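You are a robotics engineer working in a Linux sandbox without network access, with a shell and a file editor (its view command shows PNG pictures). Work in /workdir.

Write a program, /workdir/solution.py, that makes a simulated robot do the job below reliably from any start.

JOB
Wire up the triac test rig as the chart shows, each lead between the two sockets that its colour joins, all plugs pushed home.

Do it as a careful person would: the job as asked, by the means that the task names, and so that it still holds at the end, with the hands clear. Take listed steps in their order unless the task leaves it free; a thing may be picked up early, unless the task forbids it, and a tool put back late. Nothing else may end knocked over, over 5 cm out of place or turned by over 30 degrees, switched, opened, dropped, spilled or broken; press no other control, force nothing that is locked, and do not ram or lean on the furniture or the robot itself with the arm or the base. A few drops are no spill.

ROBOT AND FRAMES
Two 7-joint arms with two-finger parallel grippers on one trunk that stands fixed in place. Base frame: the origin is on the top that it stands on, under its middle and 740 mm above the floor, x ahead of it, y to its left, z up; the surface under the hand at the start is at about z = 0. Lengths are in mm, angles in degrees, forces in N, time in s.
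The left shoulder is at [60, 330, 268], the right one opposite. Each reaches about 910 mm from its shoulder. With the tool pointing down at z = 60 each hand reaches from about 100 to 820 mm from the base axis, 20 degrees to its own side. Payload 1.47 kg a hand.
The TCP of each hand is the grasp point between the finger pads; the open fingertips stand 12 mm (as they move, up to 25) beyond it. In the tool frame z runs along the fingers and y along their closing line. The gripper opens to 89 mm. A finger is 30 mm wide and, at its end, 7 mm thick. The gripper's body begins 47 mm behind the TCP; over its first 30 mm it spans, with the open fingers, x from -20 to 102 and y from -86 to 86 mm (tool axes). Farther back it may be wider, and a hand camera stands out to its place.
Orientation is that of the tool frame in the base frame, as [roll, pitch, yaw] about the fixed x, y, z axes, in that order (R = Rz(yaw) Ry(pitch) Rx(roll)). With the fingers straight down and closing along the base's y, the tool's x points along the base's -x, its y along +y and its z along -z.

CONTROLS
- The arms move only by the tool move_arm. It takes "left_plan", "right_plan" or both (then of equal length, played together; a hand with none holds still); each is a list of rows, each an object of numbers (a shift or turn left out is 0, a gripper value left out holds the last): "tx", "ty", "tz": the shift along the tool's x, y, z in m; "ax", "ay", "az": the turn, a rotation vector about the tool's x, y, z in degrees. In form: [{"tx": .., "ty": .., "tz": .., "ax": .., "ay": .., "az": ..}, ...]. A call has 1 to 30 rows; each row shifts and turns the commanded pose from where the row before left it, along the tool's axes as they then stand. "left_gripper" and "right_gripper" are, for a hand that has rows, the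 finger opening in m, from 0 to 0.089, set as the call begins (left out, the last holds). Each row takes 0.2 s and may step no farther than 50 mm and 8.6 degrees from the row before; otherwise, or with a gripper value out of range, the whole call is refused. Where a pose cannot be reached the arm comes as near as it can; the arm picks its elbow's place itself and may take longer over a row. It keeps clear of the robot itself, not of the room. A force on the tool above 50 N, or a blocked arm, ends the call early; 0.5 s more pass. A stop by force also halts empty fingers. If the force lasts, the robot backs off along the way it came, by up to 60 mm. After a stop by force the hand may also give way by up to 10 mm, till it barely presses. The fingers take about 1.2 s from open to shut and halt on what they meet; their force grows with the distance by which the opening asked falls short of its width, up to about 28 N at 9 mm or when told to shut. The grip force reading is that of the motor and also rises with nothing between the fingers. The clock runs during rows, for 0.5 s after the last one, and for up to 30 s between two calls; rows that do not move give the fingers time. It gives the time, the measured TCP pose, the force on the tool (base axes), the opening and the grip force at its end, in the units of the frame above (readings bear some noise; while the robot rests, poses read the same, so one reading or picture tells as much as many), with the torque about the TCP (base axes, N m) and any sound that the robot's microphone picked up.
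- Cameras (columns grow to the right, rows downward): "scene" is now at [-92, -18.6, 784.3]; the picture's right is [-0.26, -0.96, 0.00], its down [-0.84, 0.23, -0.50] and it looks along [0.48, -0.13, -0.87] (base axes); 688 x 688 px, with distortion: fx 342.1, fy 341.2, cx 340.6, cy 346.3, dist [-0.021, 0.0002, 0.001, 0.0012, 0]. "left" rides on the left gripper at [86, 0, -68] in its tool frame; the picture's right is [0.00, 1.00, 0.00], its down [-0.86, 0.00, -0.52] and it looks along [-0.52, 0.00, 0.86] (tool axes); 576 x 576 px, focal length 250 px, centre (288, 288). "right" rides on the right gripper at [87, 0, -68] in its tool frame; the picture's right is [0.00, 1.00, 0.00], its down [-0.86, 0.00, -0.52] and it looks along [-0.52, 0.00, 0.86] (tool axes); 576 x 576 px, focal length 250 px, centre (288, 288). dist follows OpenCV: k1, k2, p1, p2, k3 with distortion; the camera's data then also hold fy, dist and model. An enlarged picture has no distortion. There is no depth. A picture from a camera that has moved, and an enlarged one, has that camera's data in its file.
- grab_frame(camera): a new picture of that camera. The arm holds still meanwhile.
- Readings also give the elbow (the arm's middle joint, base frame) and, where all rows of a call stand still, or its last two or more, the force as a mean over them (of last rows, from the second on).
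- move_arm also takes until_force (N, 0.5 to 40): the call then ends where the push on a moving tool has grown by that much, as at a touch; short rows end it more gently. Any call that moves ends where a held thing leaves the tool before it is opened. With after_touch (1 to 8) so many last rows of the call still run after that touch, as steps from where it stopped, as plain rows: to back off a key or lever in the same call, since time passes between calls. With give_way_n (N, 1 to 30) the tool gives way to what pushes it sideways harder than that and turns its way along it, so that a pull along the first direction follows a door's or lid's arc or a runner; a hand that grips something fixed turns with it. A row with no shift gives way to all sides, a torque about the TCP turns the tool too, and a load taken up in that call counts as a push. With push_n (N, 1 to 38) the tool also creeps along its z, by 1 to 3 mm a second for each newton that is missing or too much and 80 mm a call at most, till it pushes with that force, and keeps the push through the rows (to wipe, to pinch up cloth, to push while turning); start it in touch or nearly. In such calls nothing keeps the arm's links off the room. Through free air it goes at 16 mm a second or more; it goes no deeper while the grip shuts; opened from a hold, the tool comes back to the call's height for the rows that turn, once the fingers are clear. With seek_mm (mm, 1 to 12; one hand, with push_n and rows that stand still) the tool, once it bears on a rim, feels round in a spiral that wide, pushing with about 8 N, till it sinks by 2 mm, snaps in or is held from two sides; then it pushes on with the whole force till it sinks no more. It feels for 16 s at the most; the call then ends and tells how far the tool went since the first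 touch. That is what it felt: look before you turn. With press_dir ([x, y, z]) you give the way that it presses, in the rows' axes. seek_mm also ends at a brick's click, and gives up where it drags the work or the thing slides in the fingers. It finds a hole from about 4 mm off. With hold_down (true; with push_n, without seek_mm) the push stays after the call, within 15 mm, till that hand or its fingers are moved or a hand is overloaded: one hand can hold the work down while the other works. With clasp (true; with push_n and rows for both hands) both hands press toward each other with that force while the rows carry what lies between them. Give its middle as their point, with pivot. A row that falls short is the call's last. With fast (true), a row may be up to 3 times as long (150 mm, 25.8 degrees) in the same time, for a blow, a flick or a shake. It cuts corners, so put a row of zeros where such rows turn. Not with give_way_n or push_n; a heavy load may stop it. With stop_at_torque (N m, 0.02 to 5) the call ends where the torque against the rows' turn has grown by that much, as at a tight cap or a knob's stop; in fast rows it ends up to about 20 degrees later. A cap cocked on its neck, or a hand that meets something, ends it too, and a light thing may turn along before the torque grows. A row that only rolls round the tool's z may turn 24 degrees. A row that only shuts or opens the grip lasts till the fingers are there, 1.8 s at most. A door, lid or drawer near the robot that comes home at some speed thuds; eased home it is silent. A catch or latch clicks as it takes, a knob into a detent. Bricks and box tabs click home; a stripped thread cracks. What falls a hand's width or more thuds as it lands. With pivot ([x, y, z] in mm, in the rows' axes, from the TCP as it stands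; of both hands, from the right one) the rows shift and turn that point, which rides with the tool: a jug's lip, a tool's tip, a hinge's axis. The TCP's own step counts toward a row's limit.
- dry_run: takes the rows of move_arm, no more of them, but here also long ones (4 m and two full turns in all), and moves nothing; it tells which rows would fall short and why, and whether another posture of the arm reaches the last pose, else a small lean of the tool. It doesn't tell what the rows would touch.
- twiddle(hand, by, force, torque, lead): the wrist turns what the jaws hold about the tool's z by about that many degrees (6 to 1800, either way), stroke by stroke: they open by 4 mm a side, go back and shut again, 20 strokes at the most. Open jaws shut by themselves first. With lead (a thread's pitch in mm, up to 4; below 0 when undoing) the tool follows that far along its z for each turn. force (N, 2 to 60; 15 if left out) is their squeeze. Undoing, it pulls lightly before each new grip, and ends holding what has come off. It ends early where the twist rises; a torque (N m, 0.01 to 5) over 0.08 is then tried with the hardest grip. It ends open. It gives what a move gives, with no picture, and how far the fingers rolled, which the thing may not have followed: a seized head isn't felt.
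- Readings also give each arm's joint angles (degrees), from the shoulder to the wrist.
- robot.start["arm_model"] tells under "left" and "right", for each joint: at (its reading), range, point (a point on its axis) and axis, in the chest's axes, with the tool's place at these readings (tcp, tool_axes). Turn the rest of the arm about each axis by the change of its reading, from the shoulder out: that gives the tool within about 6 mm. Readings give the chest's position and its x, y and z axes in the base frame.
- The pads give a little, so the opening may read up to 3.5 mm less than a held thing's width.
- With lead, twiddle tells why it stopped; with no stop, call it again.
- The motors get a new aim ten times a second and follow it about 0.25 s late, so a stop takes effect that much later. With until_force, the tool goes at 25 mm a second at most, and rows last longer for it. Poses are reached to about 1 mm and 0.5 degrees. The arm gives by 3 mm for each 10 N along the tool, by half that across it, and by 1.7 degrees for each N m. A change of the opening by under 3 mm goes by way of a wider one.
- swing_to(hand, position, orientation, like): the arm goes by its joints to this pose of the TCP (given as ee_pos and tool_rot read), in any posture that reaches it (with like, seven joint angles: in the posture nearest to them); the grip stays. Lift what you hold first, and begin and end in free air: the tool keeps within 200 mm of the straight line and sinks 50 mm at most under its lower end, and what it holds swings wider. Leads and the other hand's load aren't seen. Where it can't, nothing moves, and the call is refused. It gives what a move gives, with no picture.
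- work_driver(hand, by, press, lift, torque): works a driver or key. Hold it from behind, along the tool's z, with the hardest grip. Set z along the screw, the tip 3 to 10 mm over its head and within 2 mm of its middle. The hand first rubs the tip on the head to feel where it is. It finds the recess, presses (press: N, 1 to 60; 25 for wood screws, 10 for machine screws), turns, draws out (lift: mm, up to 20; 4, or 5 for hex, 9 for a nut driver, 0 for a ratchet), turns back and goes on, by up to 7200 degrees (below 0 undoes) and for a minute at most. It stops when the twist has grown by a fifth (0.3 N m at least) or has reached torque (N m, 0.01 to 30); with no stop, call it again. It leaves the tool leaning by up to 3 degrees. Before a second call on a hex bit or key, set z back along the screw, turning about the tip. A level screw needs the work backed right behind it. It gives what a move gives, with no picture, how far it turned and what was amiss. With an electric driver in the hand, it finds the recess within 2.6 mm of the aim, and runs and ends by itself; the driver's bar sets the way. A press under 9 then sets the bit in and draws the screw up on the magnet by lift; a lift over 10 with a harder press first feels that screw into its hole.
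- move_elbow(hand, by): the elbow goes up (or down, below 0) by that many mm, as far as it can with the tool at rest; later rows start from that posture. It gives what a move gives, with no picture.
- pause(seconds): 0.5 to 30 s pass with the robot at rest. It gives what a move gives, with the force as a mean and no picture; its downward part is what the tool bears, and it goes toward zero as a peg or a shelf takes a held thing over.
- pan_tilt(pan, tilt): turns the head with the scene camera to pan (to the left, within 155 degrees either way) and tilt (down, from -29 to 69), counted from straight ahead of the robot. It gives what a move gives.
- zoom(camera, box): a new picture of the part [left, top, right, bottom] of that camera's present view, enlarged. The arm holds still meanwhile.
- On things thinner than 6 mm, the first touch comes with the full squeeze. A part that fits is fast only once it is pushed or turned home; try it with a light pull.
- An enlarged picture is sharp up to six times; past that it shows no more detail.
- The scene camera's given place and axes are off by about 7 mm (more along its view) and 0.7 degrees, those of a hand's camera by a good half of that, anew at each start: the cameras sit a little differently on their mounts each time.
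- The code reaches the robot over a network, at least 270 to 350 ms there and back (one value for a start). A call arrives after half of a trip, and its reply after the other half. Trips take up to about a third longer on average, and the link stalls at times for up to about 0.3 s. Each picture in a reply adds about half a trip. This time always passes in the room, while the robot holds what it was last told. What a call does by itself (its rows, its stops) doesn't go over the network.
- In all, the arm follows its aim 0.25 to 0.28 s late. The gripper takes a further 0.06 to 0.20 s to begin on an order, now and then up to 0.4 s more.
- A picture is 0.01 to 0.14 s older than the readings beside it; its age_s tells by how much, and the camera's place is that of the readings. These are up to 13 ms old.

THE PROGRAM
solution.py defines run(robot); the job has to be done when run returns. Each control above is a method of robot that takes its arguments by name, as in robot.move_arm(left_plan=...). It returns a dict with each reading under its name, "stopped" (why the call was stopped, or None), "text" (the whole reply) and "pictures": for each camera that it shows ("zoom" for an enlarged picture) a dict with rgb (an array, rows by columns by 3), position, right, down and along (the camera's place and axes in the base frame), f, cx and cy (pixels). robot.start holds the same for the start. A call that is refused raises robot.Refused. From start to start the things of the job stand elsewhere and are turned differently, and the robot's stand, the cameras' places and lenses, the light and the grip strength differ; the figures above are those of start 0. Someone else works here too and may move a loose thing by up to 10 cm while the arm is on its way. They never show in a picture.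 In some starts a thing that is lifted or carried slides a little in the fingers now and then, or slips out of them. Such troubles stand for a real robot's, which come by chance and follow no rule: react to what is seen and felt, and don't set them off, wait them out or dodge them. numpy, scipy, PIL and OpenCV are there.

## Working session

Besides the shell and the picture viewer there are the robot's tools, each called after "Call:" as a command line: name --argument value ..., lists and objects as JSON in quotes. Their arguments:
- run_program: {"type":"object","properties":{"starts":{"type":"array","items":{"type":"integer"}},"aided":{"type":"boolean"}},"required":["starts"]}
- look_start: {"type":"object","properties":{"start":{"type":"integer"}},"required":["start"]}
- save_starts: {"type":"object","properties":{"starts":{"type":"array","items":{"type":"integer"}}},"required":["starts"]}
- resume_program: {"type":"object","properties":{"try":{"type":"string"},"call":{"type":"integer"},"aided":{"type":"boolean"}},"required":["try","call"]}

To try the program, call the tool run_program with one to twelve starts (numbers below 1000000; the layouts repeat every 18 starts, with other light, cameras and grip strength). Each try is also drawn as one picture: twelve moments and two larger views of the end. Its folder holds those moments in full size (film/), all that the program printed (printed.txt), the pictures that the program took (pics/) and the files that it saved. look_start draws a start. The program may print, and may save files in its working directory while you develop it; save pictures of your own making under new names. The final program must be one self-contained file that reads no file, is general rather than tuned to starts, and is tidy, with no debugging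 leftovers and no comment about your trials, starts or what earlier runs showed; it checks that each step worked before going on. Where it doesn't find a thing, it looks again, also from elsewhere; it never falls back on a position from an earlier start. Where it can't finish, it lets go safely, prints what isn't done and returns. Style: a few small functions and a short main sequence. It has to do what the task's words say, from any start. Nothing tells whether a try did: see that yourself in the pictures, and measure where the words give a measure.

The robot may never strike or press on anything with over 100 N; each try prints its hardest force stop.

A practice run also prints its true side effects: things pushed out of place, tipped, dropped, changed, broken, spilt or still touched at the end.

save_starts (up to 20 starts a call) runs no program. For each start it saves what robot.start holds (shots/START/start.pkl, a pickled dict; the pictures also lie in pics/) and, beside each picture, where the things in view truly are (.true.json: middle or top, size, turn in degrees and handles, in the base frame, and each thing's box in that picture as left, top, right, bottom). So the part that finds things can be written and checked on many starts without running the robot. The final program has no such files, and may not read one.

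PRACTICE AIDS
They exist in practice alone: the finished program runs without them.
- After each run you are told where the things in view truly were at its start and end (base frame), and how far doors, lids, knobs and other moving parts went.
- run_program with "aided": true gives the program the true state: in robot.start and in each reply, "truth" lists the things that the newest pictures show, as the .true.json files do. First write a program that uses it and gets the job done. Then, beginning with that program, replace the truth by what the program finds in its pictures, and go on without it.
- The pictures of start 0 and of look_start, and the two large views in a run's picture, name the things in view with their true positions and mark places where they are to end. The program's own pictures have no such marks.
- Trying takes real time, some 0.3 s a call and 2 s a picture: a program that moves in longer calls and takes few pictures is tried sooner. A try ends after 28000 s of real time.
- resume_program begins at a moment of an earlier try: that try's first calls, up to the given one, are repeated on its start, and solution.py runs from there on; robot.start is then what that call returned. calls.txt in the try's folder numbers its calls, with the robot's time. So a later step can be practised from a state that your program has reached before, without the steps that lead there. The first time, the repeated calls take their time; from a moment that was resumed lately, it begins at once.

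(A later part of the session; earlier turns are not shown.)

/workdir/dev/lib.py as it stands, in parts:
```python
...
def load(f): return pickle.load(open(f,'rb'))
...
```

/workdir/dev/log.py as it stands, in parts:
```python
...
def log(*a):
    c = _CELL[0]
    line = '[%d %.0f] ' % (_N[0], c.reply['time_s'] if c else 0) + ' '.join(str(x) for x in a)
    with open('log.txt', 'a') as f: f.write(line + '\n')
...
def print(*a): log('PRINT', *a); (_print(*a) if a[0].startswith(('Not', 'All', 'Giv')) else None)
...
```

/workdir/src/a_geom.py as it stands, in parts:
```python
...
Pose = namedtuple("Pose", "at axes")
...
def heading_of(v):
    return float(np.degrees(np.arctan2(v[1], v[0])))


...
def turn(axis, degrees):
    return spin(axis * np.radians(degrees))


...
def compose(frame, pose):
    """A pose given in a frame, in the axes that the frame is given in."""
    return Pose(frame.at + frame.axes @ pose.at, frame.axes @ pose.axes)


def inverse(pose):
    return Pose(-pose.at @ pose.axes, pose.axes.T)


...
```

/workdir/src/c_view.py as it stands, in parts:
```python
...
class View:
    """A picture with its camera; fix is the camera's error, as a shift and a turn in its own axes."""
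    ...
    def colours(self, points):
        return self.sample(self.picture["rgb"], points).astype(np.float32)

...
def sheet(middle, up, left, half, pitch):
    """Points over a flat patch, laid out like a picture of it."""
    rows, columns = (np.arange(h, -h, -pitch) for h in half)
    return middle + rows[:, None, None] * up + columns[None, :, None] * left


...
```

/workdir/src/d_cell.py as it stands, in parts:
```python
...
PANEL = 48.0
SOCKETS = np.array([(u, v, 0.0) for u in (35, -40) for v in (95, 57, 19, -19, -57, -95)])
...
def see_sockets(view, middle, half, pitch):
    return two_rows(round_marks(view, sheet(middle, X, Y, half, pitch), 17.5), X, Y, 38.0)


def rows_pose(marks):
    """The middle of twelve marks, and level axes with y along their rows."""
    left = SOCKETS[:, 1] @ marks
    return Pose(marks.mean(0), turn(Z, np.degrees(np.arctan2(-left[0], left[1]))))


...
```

```bash
cd /workdir; cat src/h_catch.py src/i_main.py
```

```text
# ---------------------------------------------------------------- passing the lead from hand to hand

# A plug that lies on the table cannot be held so that it can be plugged in; one that hangs from the other hand can.
UPRIGHT_AXES = turn(Y, -53) @ turn(Z, 180) @ DOWN
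UPRIGHT = Pose(np.array([11.0, 0, 4]) - UPRIGHT_AXES @ [15, 0, 25.5], UPRIGHT_AXES)
WIDE = 36.0
MEETING = np.array([400.0, -15, 180])  # where the lead's free plug is to hang


def on_own_side(arm, spot, out, up, lean=0):
    """The held plug's pose, out from a spot toward the arm's side and up, pointing that way; the tool leans out."""
    dip = np.degrees(np.arcsin(arm.hold.axes[0, 2])) + lean
    return plug_pose(spot + turn(Z, arm.outward) @ [out, 0, up], arm.outward, dip)


def hanger(arm):
    """The held plug's pose in which the other plug hangs at the meeting place."""
    at, axes = on_own_side(arm, MEETING, 58, 294, 6)
    return Pose(at + 52 * axes[2, 0] * Z, axes)


def free_end(arm):
    """Where the other plug of the lead hangs."""
    at, axes = arm.plug
    return at - 58 * unit(axes[:, 0] * [1, 1, 0]) - (294 + 52 * axes[2, 0]) * Z


def hang(arm):
    """Hoist the lead, slowly while it may be caught somewhere, and bring it to the meeting place."""
    if (np.abs(free_end(arm) - MEETING) < [60, 60, 12]).all():
        return
    arm.other.rest()
    clear, high = hoisting(arm.pose)
    if not arm.move(clear, until_force=20):
        raise Setback("the lead is caught")
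    arm.move(high)
    arm.reach(arm.carrying(*[orbited(hanger(arm), MEETING, Z, angle) for angle in (0, 30, -30)]))


def facing(spot, heading, back):
    """The tool's pose, some way back from holding a plug that hangs at a spot."""
    return backed(compose(plug_pose(spot, heading, 90), UPRIGHT), back)


def look_from(cell, arm, spot, headings, back, half):
    for heading in headings:
        goal = facing(spot, arm.outward + heading, back)
        if cell.make_room({arm: [goal]}, WIDE):
            arm.move(goal)
            return arm.snap(spot, half)
    raise Setback("the hand cannot get round the hanging plug")


def fit_hanging(views, colour, plug, rolls=(0,)):
    """The fit of a hanging plug near a pose, and how well it matches each view."""
    outline = Outline(views, colour, plug, 5)
    fits = [outline.fit(Pose(plug.at, plug.axes @ turn(X, roll)), "xyzrdh") for roll in rolls]
    fit = min(fits, key=lambda fit: fit.cost)
    return fit.pose, outline.match(fit)


def see_hanging(cell, arm, colour):
    """The pose of the hanging plug, and the three views that tell it."""
    spot = free_end(arm.other)
    arm.reach([facing(spot, arm.outward, 160)])
    views = [arm.snap(spot, 115)]
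    hints = plug_spots(views[0], colour, plug_pose(spot, arm.outward, 90), 110, 60, 0.5)[:4]
    if not hints:
        raise Setback("no plug is seen hanging")
    views.append(look_from(cell, arm, hints[0].at, (32, 22, 14), 130, 85))
    plugs = [rough_plug(views, colour, hint, range(-90, 90, 3), "xyzdh") for hint in hints]
    plug = max(plugs, key=lambda plug: min(Outline(views, colour, plug).match(Fit(plug, 0, 0))))
    views.append(look_from(cell, arm, plug.at, (-32, -22, -14), 90, 50))
    return fit_hanging(views, colour, plug, (0, 30, -30))[0], views


def awkwardness(arm, plug):
    """How ill a side of the hanging plug suits the hand: by the way it faces, and by the cable's nearness."""
    cable = Box(plug.at - plug.axes[:, 0] * [10, 10, 0] + 150 * Z, np.eye(3), np.array([2, 2, 90]))
    room = hand_room(compose(plug, UPRIGHT), WIDE, [cable])
    toward = plug.axes[:, 2] @ turn(Z, arm.outward) @ X
    return 3 * max(14 - room, 0) + 20 * (1 - toward) if room > -2 and toward > 0.3 else np.inf


def closing_in(arm, plug):
    grasp = compose(plug, UPRIGHT)
    return [facing(plug.at, arm.outward, 100), backed(grasp, 80), grasp]


def swung(holder, pose, angle):
    """Where a pose gets to when the hand that holds the hanging lead turns by an angle."""
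    return orbited(pose, (holder.plug.at + free_end(holder)) / 2, Z, angle)


def plan_catch(cell, arm, plug):
    """By how much the other hand has to turn the hanging plug, and the side to take it by then."""
    holder, choices = arm.other, []
    for angle, roll in product(range(-150, 151, 30), range(0, 360, 90)):
        side = swung(holder, Pose(plug.at, plug.axes @ turn(X, roll)), angle)
        choices.append((awkwardness(arm, side) + (20 + abs(angle) / 10) * bool(angle) + cell.whim(), angle, side))
    for cost, angle, side in sorted(choices, key=lambda choice: choice[0]):
        turning = [swung(holder, holder.pose, angle * part) for part in (0.5, 1, 1)]
        if cost < np.inf and cell.make_room({holder: turning, arm: closing_in(arm, side)}, WIDE):
            return angle, side
    raise Setback("the plug hangs turned out of the hand's reach")


def turn_hanging(arm, angle):
    """Stand back while the other hand turns the lead."""
    holder = arm.other
    arm.move(facing(free_end(holder), arm.outward, 160))
    holder.move(*[swung(holder, holder.pose, angle * part) for part in (0.5, 1)])


def close_on(arm, colour, plug):
    """With the fingers round the plug: see how it hangs between them now, and grip it."""
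    view = arm.snap(plug.at, 30)
    view.on_hand = False
    outline = Outline([view], colour, plug, 6)
    fit = outline.fit(plug, "xyz")
    along, across, back = (fit.pose.at - plug.at) @ plug.axes
    if outline.match(fit)[0] < 0.6 or max(abs(along), abs(across)) > 7 or abs(back) > 12:
        raise Setback("the plug is not between the fingers")
    arm.move(shifted(arm.pose, plug.axes @ [along, across, 0]))
    arm.grip(0)
    if not arm.holds() or not 10.5 < arm.read("opening") < 13:
        raise Setback("the plug does not sit square in the fingers")
    arm.hold, arm.ready = shifted(UPRIGHT, -back * Z), True


def catch(cell, arm, colour):
    """Take the plug that hangs from the other hand, square on two of its sides."""
    hang(arm.other)
    arm.grip(WIDE)
    for _ in range(3):
        plug, views = see_hanging(cell, arm, colour)
        angle, plug = plan_catch(cell, arm, plug)
        if angle:
            turn_hanging(arm, angle)
            continue
        arm.move(*closing_in(arm, plug)[:2])
        plug, shares = fit_hanging(views + [arm.snap(plug.at, 45)], colour, plug)
        if sorted(shares)[1] > 0.7 and shares[-1] > 0.6:
            grasp = compose(plug, UPRIGHT)
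            arm.move(backed(grasp, 25), grasp, step=20)
            return close_on(arm, colour, plug)
    raise Setback("the plug is not seen to hang still within reach")


def let_go(cell, arms, opening):
    cell.play({arm: [{}] for arm in arms}, **{f"{arm.side}_gripper": opening / 1000 for arm in arms})
    for arm in arms:
        arm.hold, arm.ready = None, False


def hand_over(cell, arm):
    """With both plugs held: let this arm's plug down while the other goes up, and leave it hanging."""
    other = arm.other
    for out, lean in product((0, 25), (30, 16, 45)):
        down = [on_own_side(arm, MEETING, aside + out, up, lean) for aside, up in ((130, 150), (70, 65 + out))]
        ways = {arm: arm.carrying(*down), other: other.carrying(on_own_side(other, MEETING, 70, 130, 15), hanger(other))}
        if cell.make_room(ways):
            cell.move(ways, step=25)
            let_go(cell, [arm], WIDE)
            return arm.move(backed(arm.pose, 90), step=20)
    raise Setback("the hands find no way to change places")


# ---------------------------------------------------------------- plugging in

SLANTS = (10, 0, 20, -10, 30, -20)
NARROW = 24.0


def in_socket(cell, number, heading):
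    return compose(cell.rig, plug_pose(SOCKETS[number] + SHOULDER_X * Z, heading, 90))


def leaving(tool):
    return [backed(tool, 40), shifted(backed(tool, 90), 80 * Z)]


def seats(cell, arm, number):
    """The poses of a plug in a socket that leave the arm's hand room, the straightest first."""
    plugs = [in_socket(cell, number, (90 + slant) * -arm.mirror[1]) for slant in SLANTS]
    return [plug for plug in plugs if hand_room(*arm.carrying(plug), NARROW, cell.obstacles()) > 0.5][:3]


def lowering(cell, seat, bow):
    """A plug's way to just over its socket. Its tail leans to the back at first, so that the slack falls there."""
    back, left, _ = cell.rig.axes.T
    return [shifted(orbited(seat, seat.at, left, bow * part), up * Z + 10 * part * back)
            for part, up in ((1, 160), (1, 115), (0.3, 60), (0, 26))]


def go_over_sockets(cell, colour):
    """Bring both plugs over their sockets; gives each tool's pose with its plug home."""
    choices = [seats(cell, arm, number) for arm, number in zip(cell.arms, cell.wiring[colour])]
    for bow, *pair in product((50, 30, 0), *choices):
        ways = {arm: arm.carrying(*lowering(cell, seat, bow), seat) for arm, seat in zip(cell.arms, pair)}
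        if cell.make_room({arm: way + leaving(way[-1]) for arm, way in ways.items()}, NARROW):
            cell.move({arm: way[:-1] for arm, way in ways.items()}, step=25)
            return [way[-1] for way in ways.values()]
    raise Setback("the hands find no way to the sockets")


def push_home(cell, arm, home):
    """Lower the pin into the socket, feeling round if it meets the rim, and push; tells whether it snapped home."""
    down = (-Z @ home.axes).tolist()
    arm.move(shifted(home, 21 * Z))
    arm.move(shifted(home, -2 * Z), step=4, until_force=3)
    heard = cell.reply["text"]
    if arm.pose.at[2] - home.at[2] > 12:
        arm.play([{}] * 2, push_n=9, seek_mm=7, press_dir=down)
        heard += cell.reply["text"]
    for _ in range(3):
        if not arm.holds() or arm.pose.at[2] - home.at[2] > 12:
            return False
        arm.play([{}] * 8, push_n=22, give_way_n=2, press_dir=down)
        heard += cell.reply["text"]
        if "snap" in heard:
            return True
    return False


def draw_out(arm):
    arm.move(shifted(arm.pose, 26 * Z), step=4, give_way_n=2, until_force=30)


def plug_in(cell, colour):
    """Push both plugs home; the hands let go only when both are."""
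    homes = go_over_sockets(cell, colour)
    for arm, home in zip(cell.arms, homes):
        if not push_home(cell, arm, home):
            arm.ready = False
            for hand in cell.arms:
                draw_out(hand)
            cell.move({hand: [shifted(hand.pose, 90 * Z)] for hand in cell.arms})
            raise Setback("a plug does not go home")
    cell.plugged.update({number: arm.plug for arm, number in zip(cell.arms, cell.wiring[colour])})
    let_go(cell, cell.arms, NARROW)
    cell.move({arm: leaving(arm.pose) for arm in cell.arms}, step=20, until_force=6)
    for arm in cell.arms:
        arm.rest()


# ---------------------------------------------------------------- the job

def survey(cell):
    """Learn where the wall, the rig, the chart and the leads are, and adjust the hands' cameras."""
    first = cell.robot.start["pictures"]["right"]
    cell.wall = find_wall(View(first)) + 10
    cell.call("move_arm", left_plan=[{}], right_plan=[{}], left_gripper=OPEN / 1000, right_gripper=OPEN / 1000)
    cell.left.rest()
    cell.right.rest()
    find_rig_and_chart(cell)
    adjust_camera(cell, cell.left)
    for spot in stations(cell)[3:6]:
        glance(cell, spot)
    adjust_camera(cell, cell.right)
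    cell.wall = find_wall(View(first, cell.right.camera_fix)) + 4
    glance(cell, stations(cell)[0])


def advance(cell, colour):
    """Take the step that is next for a lead, going by how its ends are held."""
    holding = [arm for arm in cell.arms if arm.hold]
    unready = [arm for arm in holding if not arm.ready]
    if not holding:
        pick_up(cell, colour)
    elif len(holding) == 1:
        catch(cell, holding[0].other, colour)
    elif unready:
        hand_over(cell, unready[0])
    else:
        plug_in(cell, colour)


def recover(cell):
    """After a setback: note what the hands still hold, and take an empty hand back."""
    for arm in cell.arms:
        if not (arm.hold and arm.holds()):
            with suppress(Setback):
                let_go(cell, [arm], WIDE if arm.other.hold else OPEN)
                if arm.pose.at[2] < 280:
                    arm.move(*leaving(arm.pose), step=20)


def wire_lead(cell, colour):
    cell.setbacks = 0
    while cell.empty(colour) and cell.setbacks < 6:
        try:
            advance(cell, colour)
        except Setback as why:
            print(f"{colour} lead: {why}")
            cell.setbacks += 1
            recover(cell)


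def lead_order(cell):
    """From the back right to the front left, since each lead's slack is laid to the back."""
    return sorted(cell.wiring, key=lambda colour: SOCKETS[cell.wiring[colour]].sum(0) @ [-10, 1, 0])


def run(robot):
    cell = Cell(robot)
    try:
        survey(cell)
        for colour in lead_order(cell):
            wire_lead(cell, colour)
            if cell.empty(colour):
                break
    except Setback as why:
        print(f"Giving up: {why}")
    undone = [colour for colour in COLOURS if not cell.wiring or cell.empty(colour)]
    print(f"Not done: the {', '.join(undone)} lead." if undone else "All leads are plugged in.")
```

```bash
cd /workdir; cat dev/log.py dev/build.sh dev/sum.sh dev/t_kin.py
```

```text
# ======== dev logging
import pickle, time, traceback, sys, io
np.set_printoptions(precision=1, suppress=True, linewidth=170)
_LOG = []; _N = [0]; _CELL = [None]
def log(*a):
    c = _CELL[0]
    line = '[%d %.0f] ' % (_N[0], c.reply['time_s'] if c else 0) + ' '.join(str(x) for x in a)
    with open('log.txt', 'a') as f: f.write(line + '\n')
_init = Cell.__init__
def _i(self, robot): _init(self, robot); _CELL[0] = self
Cell.__init__ = _i
_call = Cell.call
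CAP = 1250
class Cap(Exception): pass
def _c(self, name, **kw):
    if self.reply['time_s'] > CAP: raise Cap('time cap')
    try: r = _call(self, name, **kw)
    except Setback as e:
        log('REFUSED', name, str(e)[:200]); raise
    finally: _N[0] += 1
    extra = [l for l in r['text'].split('\n') if 'heard' in l or 'first touch' in l or 'short' in l]
    if r['stopped'] or extra: log('   ', name, {k: v for k, v in kw.items() if 'plan' not in k and k not in ('press_dir','like','orientation')}, str(r['stopped'])[11:80], [e[:230].replace('the left tool went since the first ','') for e in extra])
    return r
Cell.call = _c
def _state(name):
    c = _CELL[0]
    d = {k: getattr(c, k) for k in ('wall', 'wiring', 'plugged')}
    d['rig'], d['chart'], d['covered'] = tuple(c.rig), tuple(c.chart), np.packbits(c.covered)
    d['arms'] = {a.side: (a.camera_fix, a.white) for a in (c.left, c.right)}
    d['reply'] = {k: v for k, v in c.reply.items() if k not in ('pictures', 'arm_model')}
    pickle.dump(d, open('state_%04d_%s.pkl' % (_N[0], name), 'wb'))
_snap = Arm.snap
def _s(self, spot, half):
    v = _snap(self, spot, half); v.tag = '%04d' % _N[0]
    cv2.imwrite('v%s.png' % v.tag, v.picture['rgb'][..., ::-1])
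    pickle.dump(({k: x for k, x in v.picture.items() if k != 'rgb'}, self.camera_fix, self.white, spot, _CELL[0].reply.get('truth')), open('v%s.pkl' % v.tag, 'wb'))
    return v
Arm.snap = _s
def _truth(colour, at):
    best = None
    for t in _CELL[0].reply.get('truth') or []:
        if t['name'] == colour + ' plug' and length(np.array(t['centre']) - at) < 15: best = t
    return best
def _wrap(name, before=None, after=None):
    f = globals()[name]
    def g(*a, **k):
        if before: before(*a, **k)
        t = time.process_time(); r = f(*a, **k)
        if after: after(r, time.process_time() - t, *a, **k)
        return r
    globals()[name] = g
def _ps(p): return None if p is None else '%s h%.0f' % (p.at.round(), np.degrees(np.arctan2(*(p.axes[:, 0] if abs(p.axes[2, 0]) < .7 else p.axes[:, 2])[1::-1])) % 360)
def _err(colour, p):
    t = _truth(colour, p.at)
    return 'no truth' if t is None else 'err %s tilt %.0f/%s yaw %.0f/%.0f' % ((p.at + 4 * p.axes[:, 0] - t['centre']) @ p.axes, np.degrees(np.arccos(-p.axes[2, 0])), t['tilt'], heading_of(p.axes[:, 1]) % 90, t['yaw'] % 90)
def _settled(r, dt, cell, colour, views, p):
    if r is None: return log('  settle none', colour, _ps(p), [v.tag for v in views])
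    log('  plug', colour, _ps(r.pose), 'crowd %.2f' % r.crowding, [v.tag for v in views], _err(colour, r.pose))
AIDED = lambda: 'truth' in _CELL[0].reply
def _inhand(arm, colour, tag):
    if AIDED(): arm.snap(arm.plug.at, 45)
    log('  INHAND', tag, arm.side, _err(colour, arm.plug), 'open', arm.read('opening'), arm.read('gripper_force'))
def _head(c, tag):
    v = c.head_view(c.rig.at + 30 * Z, 220); cv2.imwrite('h%04d_%s.png' % (_N[0], tag), v.picture['rgb'][..., ::-1])
_wrap('settle', after=_settled)
_wrap('survey', after=lambda r, dt, c: (log('survey rig', c.rig.at, 'wall', c.wall, 'chart', c.chart.at, c.left.camera_fix, c.right.camera_fix, {k: [(round(float(h[0]), 2), *h[1].at[:2].round().tolist()) for h in v] for k, v in c.hints.items()}), _state('survey')))
_wrap('wire_lead', before=lambda c, colour: log('LEAD', colour, sorted(c.plugged)))
_wrap('glance', before=lambda c, spot: log('  glance', spot))
_wrap('plan_pick', after=lambda p, dt, c, arm, plugs: log('  PICK %.1fs' % dt, arm.side, p and (_ps(p.plug.pose), 'toolz', p.hold.axes[:, 2].round(2).tolist(), 'q', p.posture.round())))
_wrap('take', after=lambda r, dt, c, arm, *a: log('  gripped', arm.read('opening'), arm.read('gripper_force'), 'F', arm.read('wrist_force')))
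_wrap('fit_hanging', after=lambda r, dt, views, colour, *a: log('  hanging %.1fs' % dt, _ps(r[0]), np.round(r[1], 2).tolist(), [v.tag for v in views], _err(colour, r[0])))
_wrap('catch', before=lambda c, arm, colour: log(' CATCH', arm.side), after=lambda r, dt, c, arm, colour: _inhand(arm, colour, 'caught back %.1f' % (UPRIGHT.at - arm.hold.at)[2]))
_wrap('plan_catch', after=lambda r, dt, c, arm, plug: log('  plan %.1fs' % dt, r[0], _ps(r[1]), 'awk %.0f' % awkwardness(arm, r[1])))
_wrap('hand_over', before=lambda c, arm: log(' HANDOVER', arm.side))
_COL = [None]
_wrap('plug_in', before=lambda c, colour: (log(' PLUGIN'), _COL.__setitem__(0, colour), _head(c, 'pre')), after=lambda r, dt, c, colour: _head(c, colour))
_BOW = [0]
_wrap('lowering', before=lambda c, s, b: _BOW.__setitem__(0, b))
_wrap('go_over_sockets', after=lambda r, dt, c, colour: (log('  over %.1fs' % dt, 'bow', _BOW[0], [_ps(a.plug) for a in c.arms]), _head(c, 'over')))
_mr = Cell.make_room
def _m(c, ways, opening=OPEN):
    q0 = [(a.joints, a.pose.at) for a in c.arms]; r = _mr(c, ways, opening)
    for a, (q, at) in zip(c.arms, q0):
        if length(a.joints - q) > 3: log('   swivel', a.side, (a.joints - q).round(), a.pose.at - at)
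    return r
Cell.make_room = _m
_play = Arm.play; _HOME = [None]
def _pl(self, rows, **o):
    if o.get('push_n') and _HOME[0]: log('    before', self.pose.at - _HOME[0].at)
    return _play(self, rows, **o)
Arm.play = _pl
_wrap('push_home', before=lambda c, arm, home: (_HOME.__setitem__(0, home), _inhand(arm, _COL[0], 'over')), after=lambda r, dt, c, arm, home: log('  PUSH', r, arm.pose.at - home.at, 'F', arm.read('wrist_force'), 'open', arm.read('opening')))
_print = print
def print(*a): log('PRINT', *a); (_print(*a) if a[0].startswith(('Not', 'All', 'Giv')) else None)
_run = run
def run(robot):
    try: _run(robot)
    except Exception:
        log('CAP' if sys.exc_info()[0] is Cap else traceback.format_exc()[-1500:]); _print(traceback.format_exc()[-40:])
#!/bin/bash
# build.sh [extra dev files]
cd /workdir && cat src/*.py "$@" > solution.py && python -c "import ast;ast.parse(open('solution.py').read())" && wc -l solution.py
#!/bin/bash
# sum.sh run [starts]: setbacks and odd sounds
r=$1; shift; for d in $(ls -d /workdir/runs/${r}_start* | sort -V); do k=${d##*start}; if [ $# -gt 0 ] && [[ ! " $* " =~ " $k " ]]; then continue; fi; echo "== $k"; grep -E "LEAD|PRINT|pop|thud|PUSH False|Error|CAP|'until_force': (6|20)|REFUSED" $d/log.txt | sed -E "s/ +/ /g; s/move_arm //; s/the force on the tool changed by as much as was a.*\[/[/; s/PRINT [a-z]+ lead: //; s/LEAD ([a-z]+) .*/\U\1/; s/REFUSED swing_to.*/refused/; s/^\[([0-9]+) [0-9]+\]/\1/" | cut -c1-110 | awk '{n=$1; $1=""; if ($0==p) c++; else {if (c) printf " x%d", c+1; c=0; printf "%s%s%s", (NR>1?"; ":""), n, $0}; p=$0} END {if (c) printf " x%d", c+1; print ""}'; done
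# kinematic dry run of the whole job with a fake robot
exec(open('/workdir/dev/t_plan0.py').read().split("if __name__")[0])
rng=np.random.default_rng(int(sys.argv[2]) if len(sys.argv)>2 else 0)
def setq(c,arm,q):
    p=arm.links(q)[1]; s=arm.side
    c.reply={**c.reply,s+'_joint angles':q,s+'_ee_pos':p.at,s+'_tool_rot':Rotation.from_matrix(p.axes).as_euler('xyz',True)}
STAT={}
def call(c,name,**k):
    c.reply={**c.reply,'stopped':None,'text':'snap'}
    if name=='swing_to': setq(c,getattr(c,k['hand']),np.array(k['like'])); STAT['t']+=3
    if name=='move_arm':
        n=max(len(k.get(a.side+'_plan',[])) for a in c.arms); STAT['t']+=.2*n+.9
        for i in range(n):
            for a in c.arms:
                rows=k.get(a.side+'_plan')
                if not rows or not rows[i]: continue
                r=list(rows[i].values()); g=compose(a.pose,Pose(np.array(r[:3])*1000,spin(np.radians(r[3:])))); q=a.solve(a.joints,g,12)
                if q is None or (q<LOW-3).any() or (q>HIGH+3).any(): print('   !! short',STAT['step'],a.side,a.joints.round()); raise Setback('short')
                setq(c,a,q); rm=a.room([q],20)
                if rm<-4 and STAT.get('said')!=STAT['step']: STAT['said']=STAT['step']; print('   !! room %.0f'%rm,STAT['step'],a.side,a.pose.at.round(),q.round())
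            ends=[a.plug for a in c.arms if a.hold]
            if len(ends)==2:
                d=length(ends[0].at-45*ends[0].axes[:,0]-ends[1].at+45*ends[1].axes[:,0]); STAT['d'][STAT['step']]=max(STAT['d'].get(STAT['step'],0),round(d))
        for a in c.arms:
            if a.side+'_gripper' in k: g=k[a.side+'_gripper']*1000; c.reply[a.side+'_opening']=max(g,12); c.reply[a.side+'_gripper_force']=28*(g==0)
    return c.reply
Cell.call=call
class NV: pass
Arm.snap=lambda *a: NV()
def take(cell,arm,colour,pick):
    arm.swing([pick.posture]); g=compose(pick.plug.pose,pick.hold); arm.move(backed(g,90),g); arm.hold,arm.ready=pick.hold,False; arm.grip(0)
    z=pick.hold.axes; print('  ',colour,arm.side[0],pick.plug.pose.at[:2].round(),'lean %.0f'%np.degrees(np.arcsin(z[0,2])),'flip'*int(z[0,0]<0),'open',pick.opening,end=' ')
HP=[None]; import os; TILT=float(os.environ.get('TILT',12)); KEEP=[None]
def plug_spots_(*a):
    if KEEP[0] is not None: KEEP[0]=None; return [HP[0]]
    c=STAT['c']; at=MEETING+rng.normal(0,[14,14,5]); p=plug_pose(at,rng.uniform(0,360),90); HP[0]=Pose(at,spin(np.radians(rng.normal(0,TILT,3)))@p.axes); return [HP[0]]
def wrap(n):
    f=globals()[n]
    def g(*a,**k): STAT['step']=n; return f(*a,**k)
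    globals()[n]=g
for n in('catch','hand_over','plug_in','pick_up'): wrap(n)
_th=turn_hanging
def turn_hanging(arm,angle): KEEP[0]=angle; HP[0]=swung(arm.other,HP[0],angle); _p('turn',angle,end=' '); _th(arm,angle)
_lo=lowering
def lowering(c,s,b): STAT['bow']=b; return _lo(c,s,b)
_mr=Cell.make_room
def mr(c,ways,opening=OPEN):
    q0=[a.joints for a in c.arms]; r=_mr(c,ways,opening)
    for a,q in zip(c.arms,q0):
        if length(a.joints-q)>1: _p('[sw %s %s %.0f]'%(STAT['step'][:4],a.side[0],length(a.joints-q)),end='')
    if not r and VERB:
        paths = in_step([[arm.pose] + way for arm, way in ways.items()], 25)
        P={arm: arm.follow(arm.joints, path[1:]) for arm, path in zip(ways, paths)}
        for a in ways:
            for i,q in enumerate(P[a]):
                o=P[a.other][i] if a.other in P else a.other.joints
                if q is None or (q<LOW).any() or (q>HIGH).any(): print('      no',STAT['step'],a.side,i,len(P[a]),'limit',P[a][i-1]); break
                if o is not None and (o>LOW).all() and (o<HIGH).all() and a.room([q],opening,[o])<=0:
                    B=a.balls(q,opening); sp=gaps(B[:,:3],c.obstacles())-B[:,3]; k=sp.argmin()
                    print('      no',STAT['step'],a.side,i,len(P[a]),'room %.0f'%a.room([q],opening,[o]),'obst ball',k,B[k].round(),'%.0f'%sp[k],'other %.0f'%apart(B[None],a.other.balls(o,OPEN)[None]),q.round()); break
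    return r
VERB=len(sys.argv)>3
Cell.make_room=mr
import os
if 'M' in os.environ: MEETING[:]=eval(os.environ['M'])
_p=print
def print(*a,**k):
    if 'lead:' in str(a[0]):
        STAT['n']=STAT.get('n',0)+1; _p(*a)
        if STAT['n']%2==0: raise StopIteration
    else: _p(*a,**k)
real=(plug_spots,rough_plug,Outline)
class FO:
    def __init__(s,*a): pass
    def match(s,f): return [1]
    def fit(s,p,f): return Fit(p,0,0)
fit_hanging=lambda v,c,p,rolls=0:(p,[1,1,1,1])
for s in eval(sys.argv[1]):
    plug_spots,rough_plug,Outline=real
    c,V=fake_cell(s); STAT.update(t=0,d={},c=c); print(s)
    for a in c.arms: setq(c,a,REST[a.side])
    P={}
    for side,spot,cols in(('right',np.array([280,-380,6.]),("red","yellow","purple")),('left',np.array([280,120,6.]),("black","blue","green"))):
        vs=[V[side+'z0'],V[side+'z1']]; note_floor(c,vs)
        for col in cols:
            ps=[settle(c,col,vs,rough_plug(vs,col,h,range(0,-95,-3),'xyzh')) for h in plug_spots(vs[0],col,plug_pose(spot,0),260) if vs[1].sees(h.at+CROSS).all()]
            P[col]=sorted(filter(None,ps),key=lambda p:p.crowding)
    plug_spots,rough_plug,Outline=plug_spots_,(lambda v,c,h,*a:h),FO
    search=lambda c,col:[P[col]]
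    for col in lead_order(c):
        STAT['colour']=col
        if not P[col]: print('  ',col,'not in the stored views'); c.plugged.update({m:0 for m in c.wiring[col]}); continue
        STAT['n']=0
        with suppress(StopIteration): wire_lead(c,col)
        print([m in c.plugged and round(heading_of(c.plugged[m].axes[:,2]@c.rig.axes)%360) for m in c.wiring[col]],'bow',STAT.get('bow'),flush=True)
        for a in c.arms: a.hold=None; setq(c,a,REST[a.side])
    print('   t',round(STAT['t']),STAT['d'])
```

```bash
cd /workdir; cat dev/t_trk.py; cat dev/lib.py; cat dev/h.py; ls runs/018_start2 | head -20; ls runs/018_start2/pics | head; ls runs/018_start2/pics | wc -l; sed -n 1,40p dev/t_plan0.py; nproc
```

```text
from lib import *
import json
def head(run,f):
    # the matching json of the run's pics
    im=cv2.imread(f)[...,::-1].copy(); n=int(f.split('/')[-1][1:5])
    for g in sorted(glob.glob(f'/workdir/runs/{run}/pics/*_zoom.png')):
        j=json.load(open(g[:-4]+'.json'))
        if j.get('camera','scene')=='scene' or True:
            if abs(j['position'][2]-784)<60 and j['f']>500: J=j
    return J,im
print(json.load(open('/workdir/runs/018_start5/pics/005_zoom.json')))
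import sys,time,glob,pickle; sys.path.insert(0,'/workdir/dev')
exec(''.join(open(f).read() for f in sorted(glob.glob('/workdir/src/*.py'))))
np.set_printoptions(precision=1,suppress=True,linewidth=170)
def load(f): return pickle.load(open(f,'rb'))
def tile(ims,cols,out='/tmp/a.png',size=None):
    ims=[np.clip(i,0,255).astype(np.uint8) for i in ims]; ims=[np.dstack([i]*3) if i.ndim==2 else i for i in ims]
    if size: ims=[cv2.resize(i,None,fx=size/max(i.shape[:2]),fy=size/max(i.shape[:2]),interpolation=cv2.INTER_AREA) for i in ims]
    h=max(i.shape[0] for i in ims); w=max(i.shape[1] for i in ims)
    ims=[np.pad(i,((0,h-i.shape[0]),(0,w-i.shape[1]),(0,0))) for i in ims]
    while len(ims)%cols: ims.append(np.zeros_like(ims[0]))
    cv2.imwrite(out,np.vstack([np.hstack(ims[i:i+cols]) for i in range(0,len(ims),cols)])[...,::-1])
def data(s): return load(f'/workdir/runs/{"012" if s<9 else "013"}_start{s}/data.pkl')
def calibrated(s):
    D=data(s); hv=View(D['head'][0],on_hand=False)
    hs=see_sockets(hv,np.array([380.,-160,PANEL]),(220,320),1.0); rig=compose(rows_pose(hs),Pose(-SOCKETS.mean(0),np.eye(3)))
    S=[(v,see_sockets(v,rig.at,(110,150),.5)) for v in (View(D['cal%d'%k][0]) for k in range(3))]
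    lf,rig=calibrate(S,rig,False)
    hf,_=calibrate([(hv,hs)],rig,True)
    v=View(D['calr'][0]); rf,_=calibrate([(v,see_sockets(v,rig.at,(110,150),.5))],rig,True)
    V={k:View(p,hf if k.startswith('head') else rf if k.startswith(('right','calr')) else lf,not k.startswith('head')) for k,(p,_) in D.items()}
    W={c:np.median(V[c].colours(sheet(rig.at,X,Y,(60,100),4)),(0,1)) for c in('cal0','calr','head')}
    for k,v in V.items(): v.white=W['head' if k.startswith('head') else 'calr' if k.startswith(('right','calr')) else 'cal0']
    return D,V,rig,(lf,rf,hf)
def true_plugs(s):
    import json
    T={}
    D=data(s); lists=[r.get('truth',[]) for _,r in D.values()]+[json.load(open(f'/workdir/shots/{s}/pics/000_{c}.true.json'))['things'] for c in('scene','left','right')]
    for l in lists:
        for t in l:
            if t['name'].endswith(' plug'):
                a=np.radians(t['yaw']+270); T[tuple(np.round(np.array(t['centre'])[:2]/6))]=(t['name'].split()[0],np.array(t['centre']),np.array([np.cos(a),np.sin(a),0]),t['tilt'])
    return list(T.values())
def lview(run,n):
    import os
    while not os.path.exists(f'/workdir/runs/{run}/v{n:04d}.png'): n+=1
    pic,fix,white,spot,truth=load(f'/workdir/runs/{run}/v{n:04d}.pkl'); pic['rgb']=cv2.imread(f'/workdir/runs/{run}/v{n:04d}.png')[...,::-1].copy()
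    v=View(pic,fix,white=white); v.spot,v.truth,v.tag=spot,truth,'%04d'%n; return v
def overlay(v,colour,pose,half=36):
    ray=unit(pose.at-v.at); side=unit(np.cross(ray,Z)); pts=sheet(pose.at,np.cross(side,ray),-side,(half,half),.2)
    im=v.colours(pts)*1.4; g=outside(pose,v.at,unit(pts-v.at).reshape(-1,3)).reshape(im.shape[:2]); m=np.dstack([v.like(colour,pts)*255]*3)
    for i in (im,m): i[np.abs(g)<.1]=(255,0,255)
    return np.vstack([im,m])
# h.py run cols size start:callno ... (head pictures; callno 'e' = last)
import sys,cv2,numpy as np,glob,os
run=sys.argv[1]; cols=int(sys.argv[2]); size=int(sys.argv[3]); ims=[]
if os.path.exists('/tmp/a.png'): os.remove('/tmp/a.png')
for t in sys.argv[4:]:
    k,t=t.split(':'); fs=sorted(glob.glob(f'/workdir/runs/{run}_start{k}/h[0-9]*.png'))
    sel=[fs[-1]] if t=='e' else [f for f in fs if t in f.split('/')[-1]] if not t.isdigit() else [next((f for f in fs if int(f.split('/')[-1][1:5])>=int(t)),fs[-1])]
    for f in sel:
        im=cv2.imread(f); n=im.shape[0]; im=cv2.resize(im[n//8:-n//8,n//8:-n//8],(size,size),interpolation=cv2.INTER_AREA); im=cv2.convertScaleAbs(im,alpha=1.3); cv2.putText(im,k+':'+f.split('/')[-1][1:-4],(4,18),0,.6,(0,0,255),2); ims.append(im)
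while len(ims)%cols: ims.append(ims[0]*0)
cv2.imwrite('/tmp/a.png',np.vstack([np.hstack(ims[i:i+cols]) for i in range(0,len(ims),cols)]))
calls.txt
film
film.png
h0125_pre.png
h0128_over.png
h0145_yellow.png
h0218_pre.png
h0221_over.png
h0238_red.png
h0299_pre.png
h0301_over.png
h0317_purple.png
log.txt
pics
printed.txt
solution.py
state_0041_survey.pkl
v0007.pkl
v0007.png
v0010.pkl
000_left.json
000_left.png
000_right.json
000_right.png
000_scene.json
000_scene.png
005_zoom.json
005_zoom.png
008_zoom.json
008_zoom.png
224
exec(open('/workdir/dev/lib.py').read())
class Fake:
    class Refused(Exception): pass
def fake_cell(s):
    D,V,rig,fx=calibrated(s)
    r=Fake(); r.start=load(f'/workdir/shots/{s}/start.pkl')
    c=Cell(r); c.rig=rig
    c.wall=find_wall(View(r.start['pictures']['right'],fx[1]))+4
    up=turn(Y,30)@Z
    dots=two_rows(round_marks(V['head'],sheet(np.array([590,-100.,125]),up,Y,(260,420),1.5),24),up,Y,45)
    read_chart(c,V['head'],dots)
    for k in('left0','right0','cal0','leftz0','rightz0'): note_floor(c,[V[k]])
    return c,V
if __name__=='__main__':
  ims=[]
  for s in eval(sys.argv[1]):
    c,V=fake_cell(s); print(s,'wall',c.wall,'rig',c.rig.at,'chart',c.chart.at, list(c.wiring.values())==[[1,4],[2,5],[7,9],[6,8],[3,11],[0,10]])
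    print('   rest',{n:[p.at[:2].astype(int).tolist()+[round(heading_of(p.axes[:,0]))] for p in islice(resting_places(c,[m],c.socket(n)),2)] for n,m in((1,4),(2,5),(3,11))})
    ims.append(~c.covered*255)
    for side,spot,cols in(('right',np.array([280,-380,0.]),("red","yellow","purple")),('left',np.array([280,120,0.]),("black","blue","green"))):
        vs=[V[side+'z0'],V[side+'z1']]; note_floor(c,vs)
        for col in cols:
            plugs=[]
            for at,h in plug_spots(vs[0],col,spot,260):
                p=vs[1].sees(at+CROSS).all() and settle(c,col,vs,rough_plug(vs,col,at,h))
                if p: plugs.append(p)
            if not plugs: print('  ',col,'none'); continue
            t=time.time()
            try:
                p=make_plan(c,sorted(plugs,key=lambda p:p.crowding))
                print('  ',col,'%.0fs'%(time.time()-t),p.arm.side[0],p.plug.numbers[:4].astype(int),'cr%.2f'%p.plug.crowding,p.hold.pose.axes[:,2],p.delivery.socket,p.delivery.goal.at[:2].round(),round(heading_of(p.delivery.goal.axes@[1,0,1])),p.delivery.trailing.at[:2].round(),round(heading_of(p.delivery.trailing.axes[:,0])))
            except Setback as e: print('  ',col,len(plugs),'%.1fs'%(time.time()-t),'FAIL',[p.numbers for p in plugs])
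  tile(ims,2)
2
```

```bash
cd /workdir; cat > dev/t_trk.py <<'EOF'
from lib import *
import json,os
def scene_zooms(run):
    out=[]
    for g in sorted(glob.glob(f'/workdir/runs/{run}/pics/*_zoom.json')):
        j=json.load(open(g))
        if j['position'][0]<0 and j['position'][2]>700:
            out.append((int(os.path.basename(g).split('_')[0]),j,g[:-4]+'png'))
    return out
def mk(j,f):
    p={k:np.array(j[k]) if isinstance(j[k],list) else j[k] for k in j}; p['rgb']=cv2.imread(f)[...,::-1].copy(); return View(p,on_hand=False)
def panel_print(view, rig, margin, pitch):
    grey = np.log(view.colours(sheet(rig.at, *rig.axes.T[:2], (100 + margin, 118 + margin), pitch)).max(-1) + 20)
    fine, coarse = (cv2.GaussianBlur(grey, (0, 0), blur / pitch) for blur in (1.5, 12))
    return fine - coarse
def refind(first, was, view, rig):
    for pitch, margin, angles in ((2.0, 120, range(-24, 25, 3)), (0.5, 5, np.arange(-2, 2.1, 0.5))):
        template = panel_print(first, was, 0, pitch)
        poses = [Pose(rig.at, rig.axes @ turn(Z, angle)) for angle in angles]
        scores = np.array([cv2.matchTemplate(panel_print(view, pose, margin, pitch), template, cv2.TM_CCOEFF_NORMED) for pose in poses])
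        k, row, column = np.unravel_index(scores.argmax(), scores.shape)
        rig = compose(poses[k], Pose(np.array([margin - row * pitch, margin - column * pitch, 0]), np.eye(3)))
    return rig, scores.max()
if __name__=='__main__':
  for s in eval(sys.argv[1]):
    run=f'018_start{s}'; Zs=scene_zooms(run); first=mk(*Zs[0][1:])
    was=compose(rows_pose(see_sockets(first,np.array([380.,-160,PANEL]),(220,340),1.)),Pose(-SOCKETS.mean(0),np.eye(3)))
    tags=[os.path.basename(f)[6:10] for f in sorted(glob.glob(f'/workdir/runs/{run}/h0*.png'))]
    print(s,end=': '); t=time.time()
    for tag,(n,j,f) in zip(tags,Zs[1:]):
        if tag.startswith('pre'): continue
        r,sc=refind(first,was,mk(j,f),was); d=compose(inverse(was),r)
        print('%s(%.1f,%.1f,%.1f)%.2f'%(tag[:1],*d.at[:2],heading_of(d.axes[:,0]),sc),end=' ')
    print('%.1fs'%((time.time()-t)/len(tags)))
EOF
ls runs | grep 018 | tr '\n' ' '; cd dev; python t_trk.py "[0,2,4,7]"
```

```text
018_start0 018_start1 018_start14 018_start15 018_start2 018_start3 018_start4 018_start5 018_start7 018_start9 0: o(0.0,0.0,-0.0)0.83 o(0.0,0.0,-0.0)0.83 y(0.0,0.0,-0.0)0.95 o(-0.5,0.0,-0.0)0.68 r(0.0,0.0,-0.0)0.92 0.9s
2: o(0.0,0.0,-0.0)0.80 y(0.0,0.0,-0.0)0.95 o(-0.5,0.0,-0.0)0.61 r(0.0,0.0,-0.0)0.86 o(-0.5,-0.5,-0.0)0.65 p(0.0,0.0,-0.0)0.83 0.9s
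4: o(-0.5,0.0,0.0)0.79 y(0.0,0.0,0.0)0.92 o(-0.5,0.0,0.0)0.58 o(-0.5,0.0,0.0)0.65 r(0.0,0.0,0.0)0.88 o(-0.5,0.0,0.0)0.65 p(-0.5,0.0,0.0)0.84 o(-0.5,0.0,0.0)0.61 b(-0.5,0.0,0.0)0.74 o(-0.5,-0.5,-0.5)0.38 o(-0.5,-0.5,-0.5)0.37 g(-0.5,0.0,0.0)0.71 o(-0.5,-0.5,-0.5)0.37 0.9s
7: o(0.0,0.0,0.0)0.80 y(0.0,0.0,0.0)0.93 o(-0.5,0.0,0.0)0.65 r(0.0,0.0,0.0)0.89 o(0.0,0.0,0.0)0.66 o(0.0,0.0,0.0)0.69 p(0.0,0.0,0.0)0.86 o(0.0,0.0,0.0)0.62 b(0.0,0.0,0.0)0.72 o(-0.0,-0.5,-0.5)0.38 o(0.0,0.0,0.0)0.39 o(-0.0,-0.5,-0.5)0.40 o(-0.0,-0.5,-0.5)0.39 0.8s
```

```bash
cd /workdir/dev; python t_trk.py "[1,3,5,9,14,15]"; cat mkres.py; cat v.py
```

```text
1: o(0.0,0.0,-0.0)0.79 y(0.0,0.0,-0.0)0.95 o(-0.5,0.0,-0.0)0.63 r(-0.5,0.0,-0.0)0.91 o(-0.5,0.0,-0.0)0.67 p(-0.5,0.0,-0.0)0.87 1.0s
3: o(0.0,0.0,0.0)0.77 y(0.0,0.0,0.0)0.95 o(-0.5,0.0,0.0)0.58 r(0.0,0.0,0.0)0.92 o(0.0,0.0,0.0)0.68 p(-0.5,0.0,0.0)0.87 1.0s
5: o(0.0,0.0,0.0)0.82 y(0.0,0.0,0.0)0.95 o(-0.5,0.0,0.0)0.65 r(-0.5,0.0,0.0)0.92 o(-0.5,0.0,0.0)0.66 p(41.6,32.4,-7.5)0.87 o(41.6,32.9,-7.5)0.58 o(41.6,32.9,-7.5)0.59 0.9s
9: o(0.0,0.0,-0.0)0.82 y(0.0,0.0,-0.0)0.95 1.0s
14: o(0.0,0.0,-0.0)0.79 y(0.0,0.0,-0.0)0.96 o(-0.5,0.0,-0.0)0.62 r(0.0,0.0,-0.0)0.91 o(-0.5,0.0,-0.0)0.67 p(0.0,0.0,-0.0)0.87 0.9s
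15: o(0.0,0.0,-0.0)0.82 y(0.0,0.0,-0.0)0.95 o(-0.5,0.0,-0.0)0.68 r(0.0,0.0,-0.0)0.90 o(-0.0,0.5,-0.0)0.65 p(2.5,3.0,1.0)0.86 o(2.0,3.0,1.0)0.61 b(2.5,3.0,1.0)0.71 o(2.5,3.5,1.0)0.37 g(2.5,3.0,1.0)0.68 0.6s
# mkres.py run_dir  -> prints python source with restore(robot) giving a Cell
import sys,pickle,glob,numpy as np
d=pickle.load(open(sorted(glob.glob(f'/workdir/runs/{sys.argv[1]}/state_*_survey.pkl'))[0],'rb'))
L=lambda a:np.array(a).round(5).tolist()
print(f'''
def restore(robot, plugged=()):
    if 'scene' not in robot.start.get('pictures', {{}}):
        robot.start['pictures'] = robot.grab_frame(camera='scene')['pictures']
    c = Cell(robot)
    c.wall, c.wiring = {float(d['wall'])}, {d['wiring']}
    c.rig = Pose(*map(np.array, {[L(x) for x in d['rig']]}))
    c.chart = Box(*map(np.array, {[L(x) for x in d['chart']]}))
    for a, (f, w) in zip(c.arms, {[[L(x) for x in d['arms'][s]] for s in ('left','right')]}):
        a.camera_fix, a.white = np.array(f), np.array(w, np.float32)
    c.plugged = {{n: in_socket(c, n, 90) for n in plugged}}
    return c
''')
import sys,cv2,numpy as np,glob,os
run=sys.argv[1]; cols=int(sys.argv[2]); size=int(sys.argv[3]); ims=[]
if os.path.exists('/tmp/a.png'): os.remove('/tmp/a.png')
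for t in sys.argv[4:]:
    r=run
    if ':' in t: r,t=t.split(':'); r=run.split('_')[0]+'_start'+r
    fs=sorted(glob.glob(f'/workdir/runs/{r}/v[0-9]*.png')); f=next((f for f in fs if int(f[-8:-4])>=int(t)),fs[-1])
    im=cv2.resize(cv2.imread(f),(size,size),interpolation=cv2.INTER_AREA); cv2.putText(im,r.split('t')[-1]+':'+str(int(f[-8:-4])),(4,18),0,.6,(0,0,255),2); ims.append(im)
while len(ims)%cols: ims.append(ims[0]*0)
cv2.imwrite('/tmp/a.png',np.vstack([np.hstack(ims[i:i+cols]) for i in range(0,len(ims),cols)]))
```

```bash
cd /workdir; cp -r src dev/src_018; grep -h "heard" runs/018_start*/log.txt | sed -E 's/.*(heard[^]]*).*/\1/' | sed -E 's/[0-9.]+/N/g' | sort | uniq -c | sort -rn | head; grep -h "hanging" runs/018_start*/log.txt | grep -v "PRINT" | sed -E 's/.*h[0-9]+ (\[[^]]*\]).*(err|no truth).*/\1 \2/' | awk '{print}' | python -c "
import sys,numpy as np
g=[];b=[]
for l in sys.stdin:
    try: s=eval(l[:l.index(']')+1])
    except: continue
    if len(s)==3: (g if 'err' in l else b).append(sorted(s))
g=np.array(g);print(len(g),np.percentile(g,[0,2,5,20,50],axis=0).round(2));print(np.array(b).round(2).tolist())"; python --version
```

```text
     71 heard: snap'
     10 heard: pop'
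85 [[-0.07  0.68  0.83]
 [ 0.51  0.75  0.85]
 [ 0.6   0.78  0.86]
 [ 0.77  0.85  0.93]
 [ 0.84  0.92  0.96]]
[[0.89, 0.9, 0.93], [0.9, 0.9, 0.93], [0.89, 0.9, 0.92], [0.9, 0.91, 0.94], [-0.05, 0.18, 0.48], [0.87, 0.94, 0.95], [0.81, 0.81, 0.96], [0.35, 0.65, 0.86], [0.34, 0.64, 0.88], [0.33, 0.67, 0.9], [0.34, 0.65, 0.89], [0.33, 0.63, 0.88], [0.33, 0.67, 0.87], [0.87, 0.89, 0.96], [0.79, 0.81, 0.93], [0.23, 0.35, 0.85], [0.22, 0.49, 0.86], [0.16, 0.48, 0.89], [0.28, 0.47, 0.89], [0.24, 0.4, 0.82], [0.14, 0.51, 0.9], [0.0, 0.21, 0.25], [0.0, 0.17, 0.21], [0.89, 0.89, 0.94], [0.87, 0.89, 0.96], [0.78, 0.83, 0.94], [0.89, 0.93, 0.96], [0.83, 0.84, 0.96], [0.23, 0.25, 0.86], [0.24, 0.35, 0.73], [0.23, 0.31, 0.74], [0.22, 0.33, 0.73], [0.23, 0.34, 0.72], [0.24, 0.34, 0.75], [0.86, 0.93, 0.95], [0.77, 0.83, 0.96], [0.86, 0.9, 0.97], [0.78, 0.84, 0.93], [0.04, 0.08, 0.2], [0.29, 0.58, 0.78], [0.32, 0.76, 0.85], [0.28, 0.62, 0.91], [0.89, 0.94, 0.95], [0.81, 0.82, 0.95], [0.76, 0.8, 0.87]]
Python 3.13.15
```

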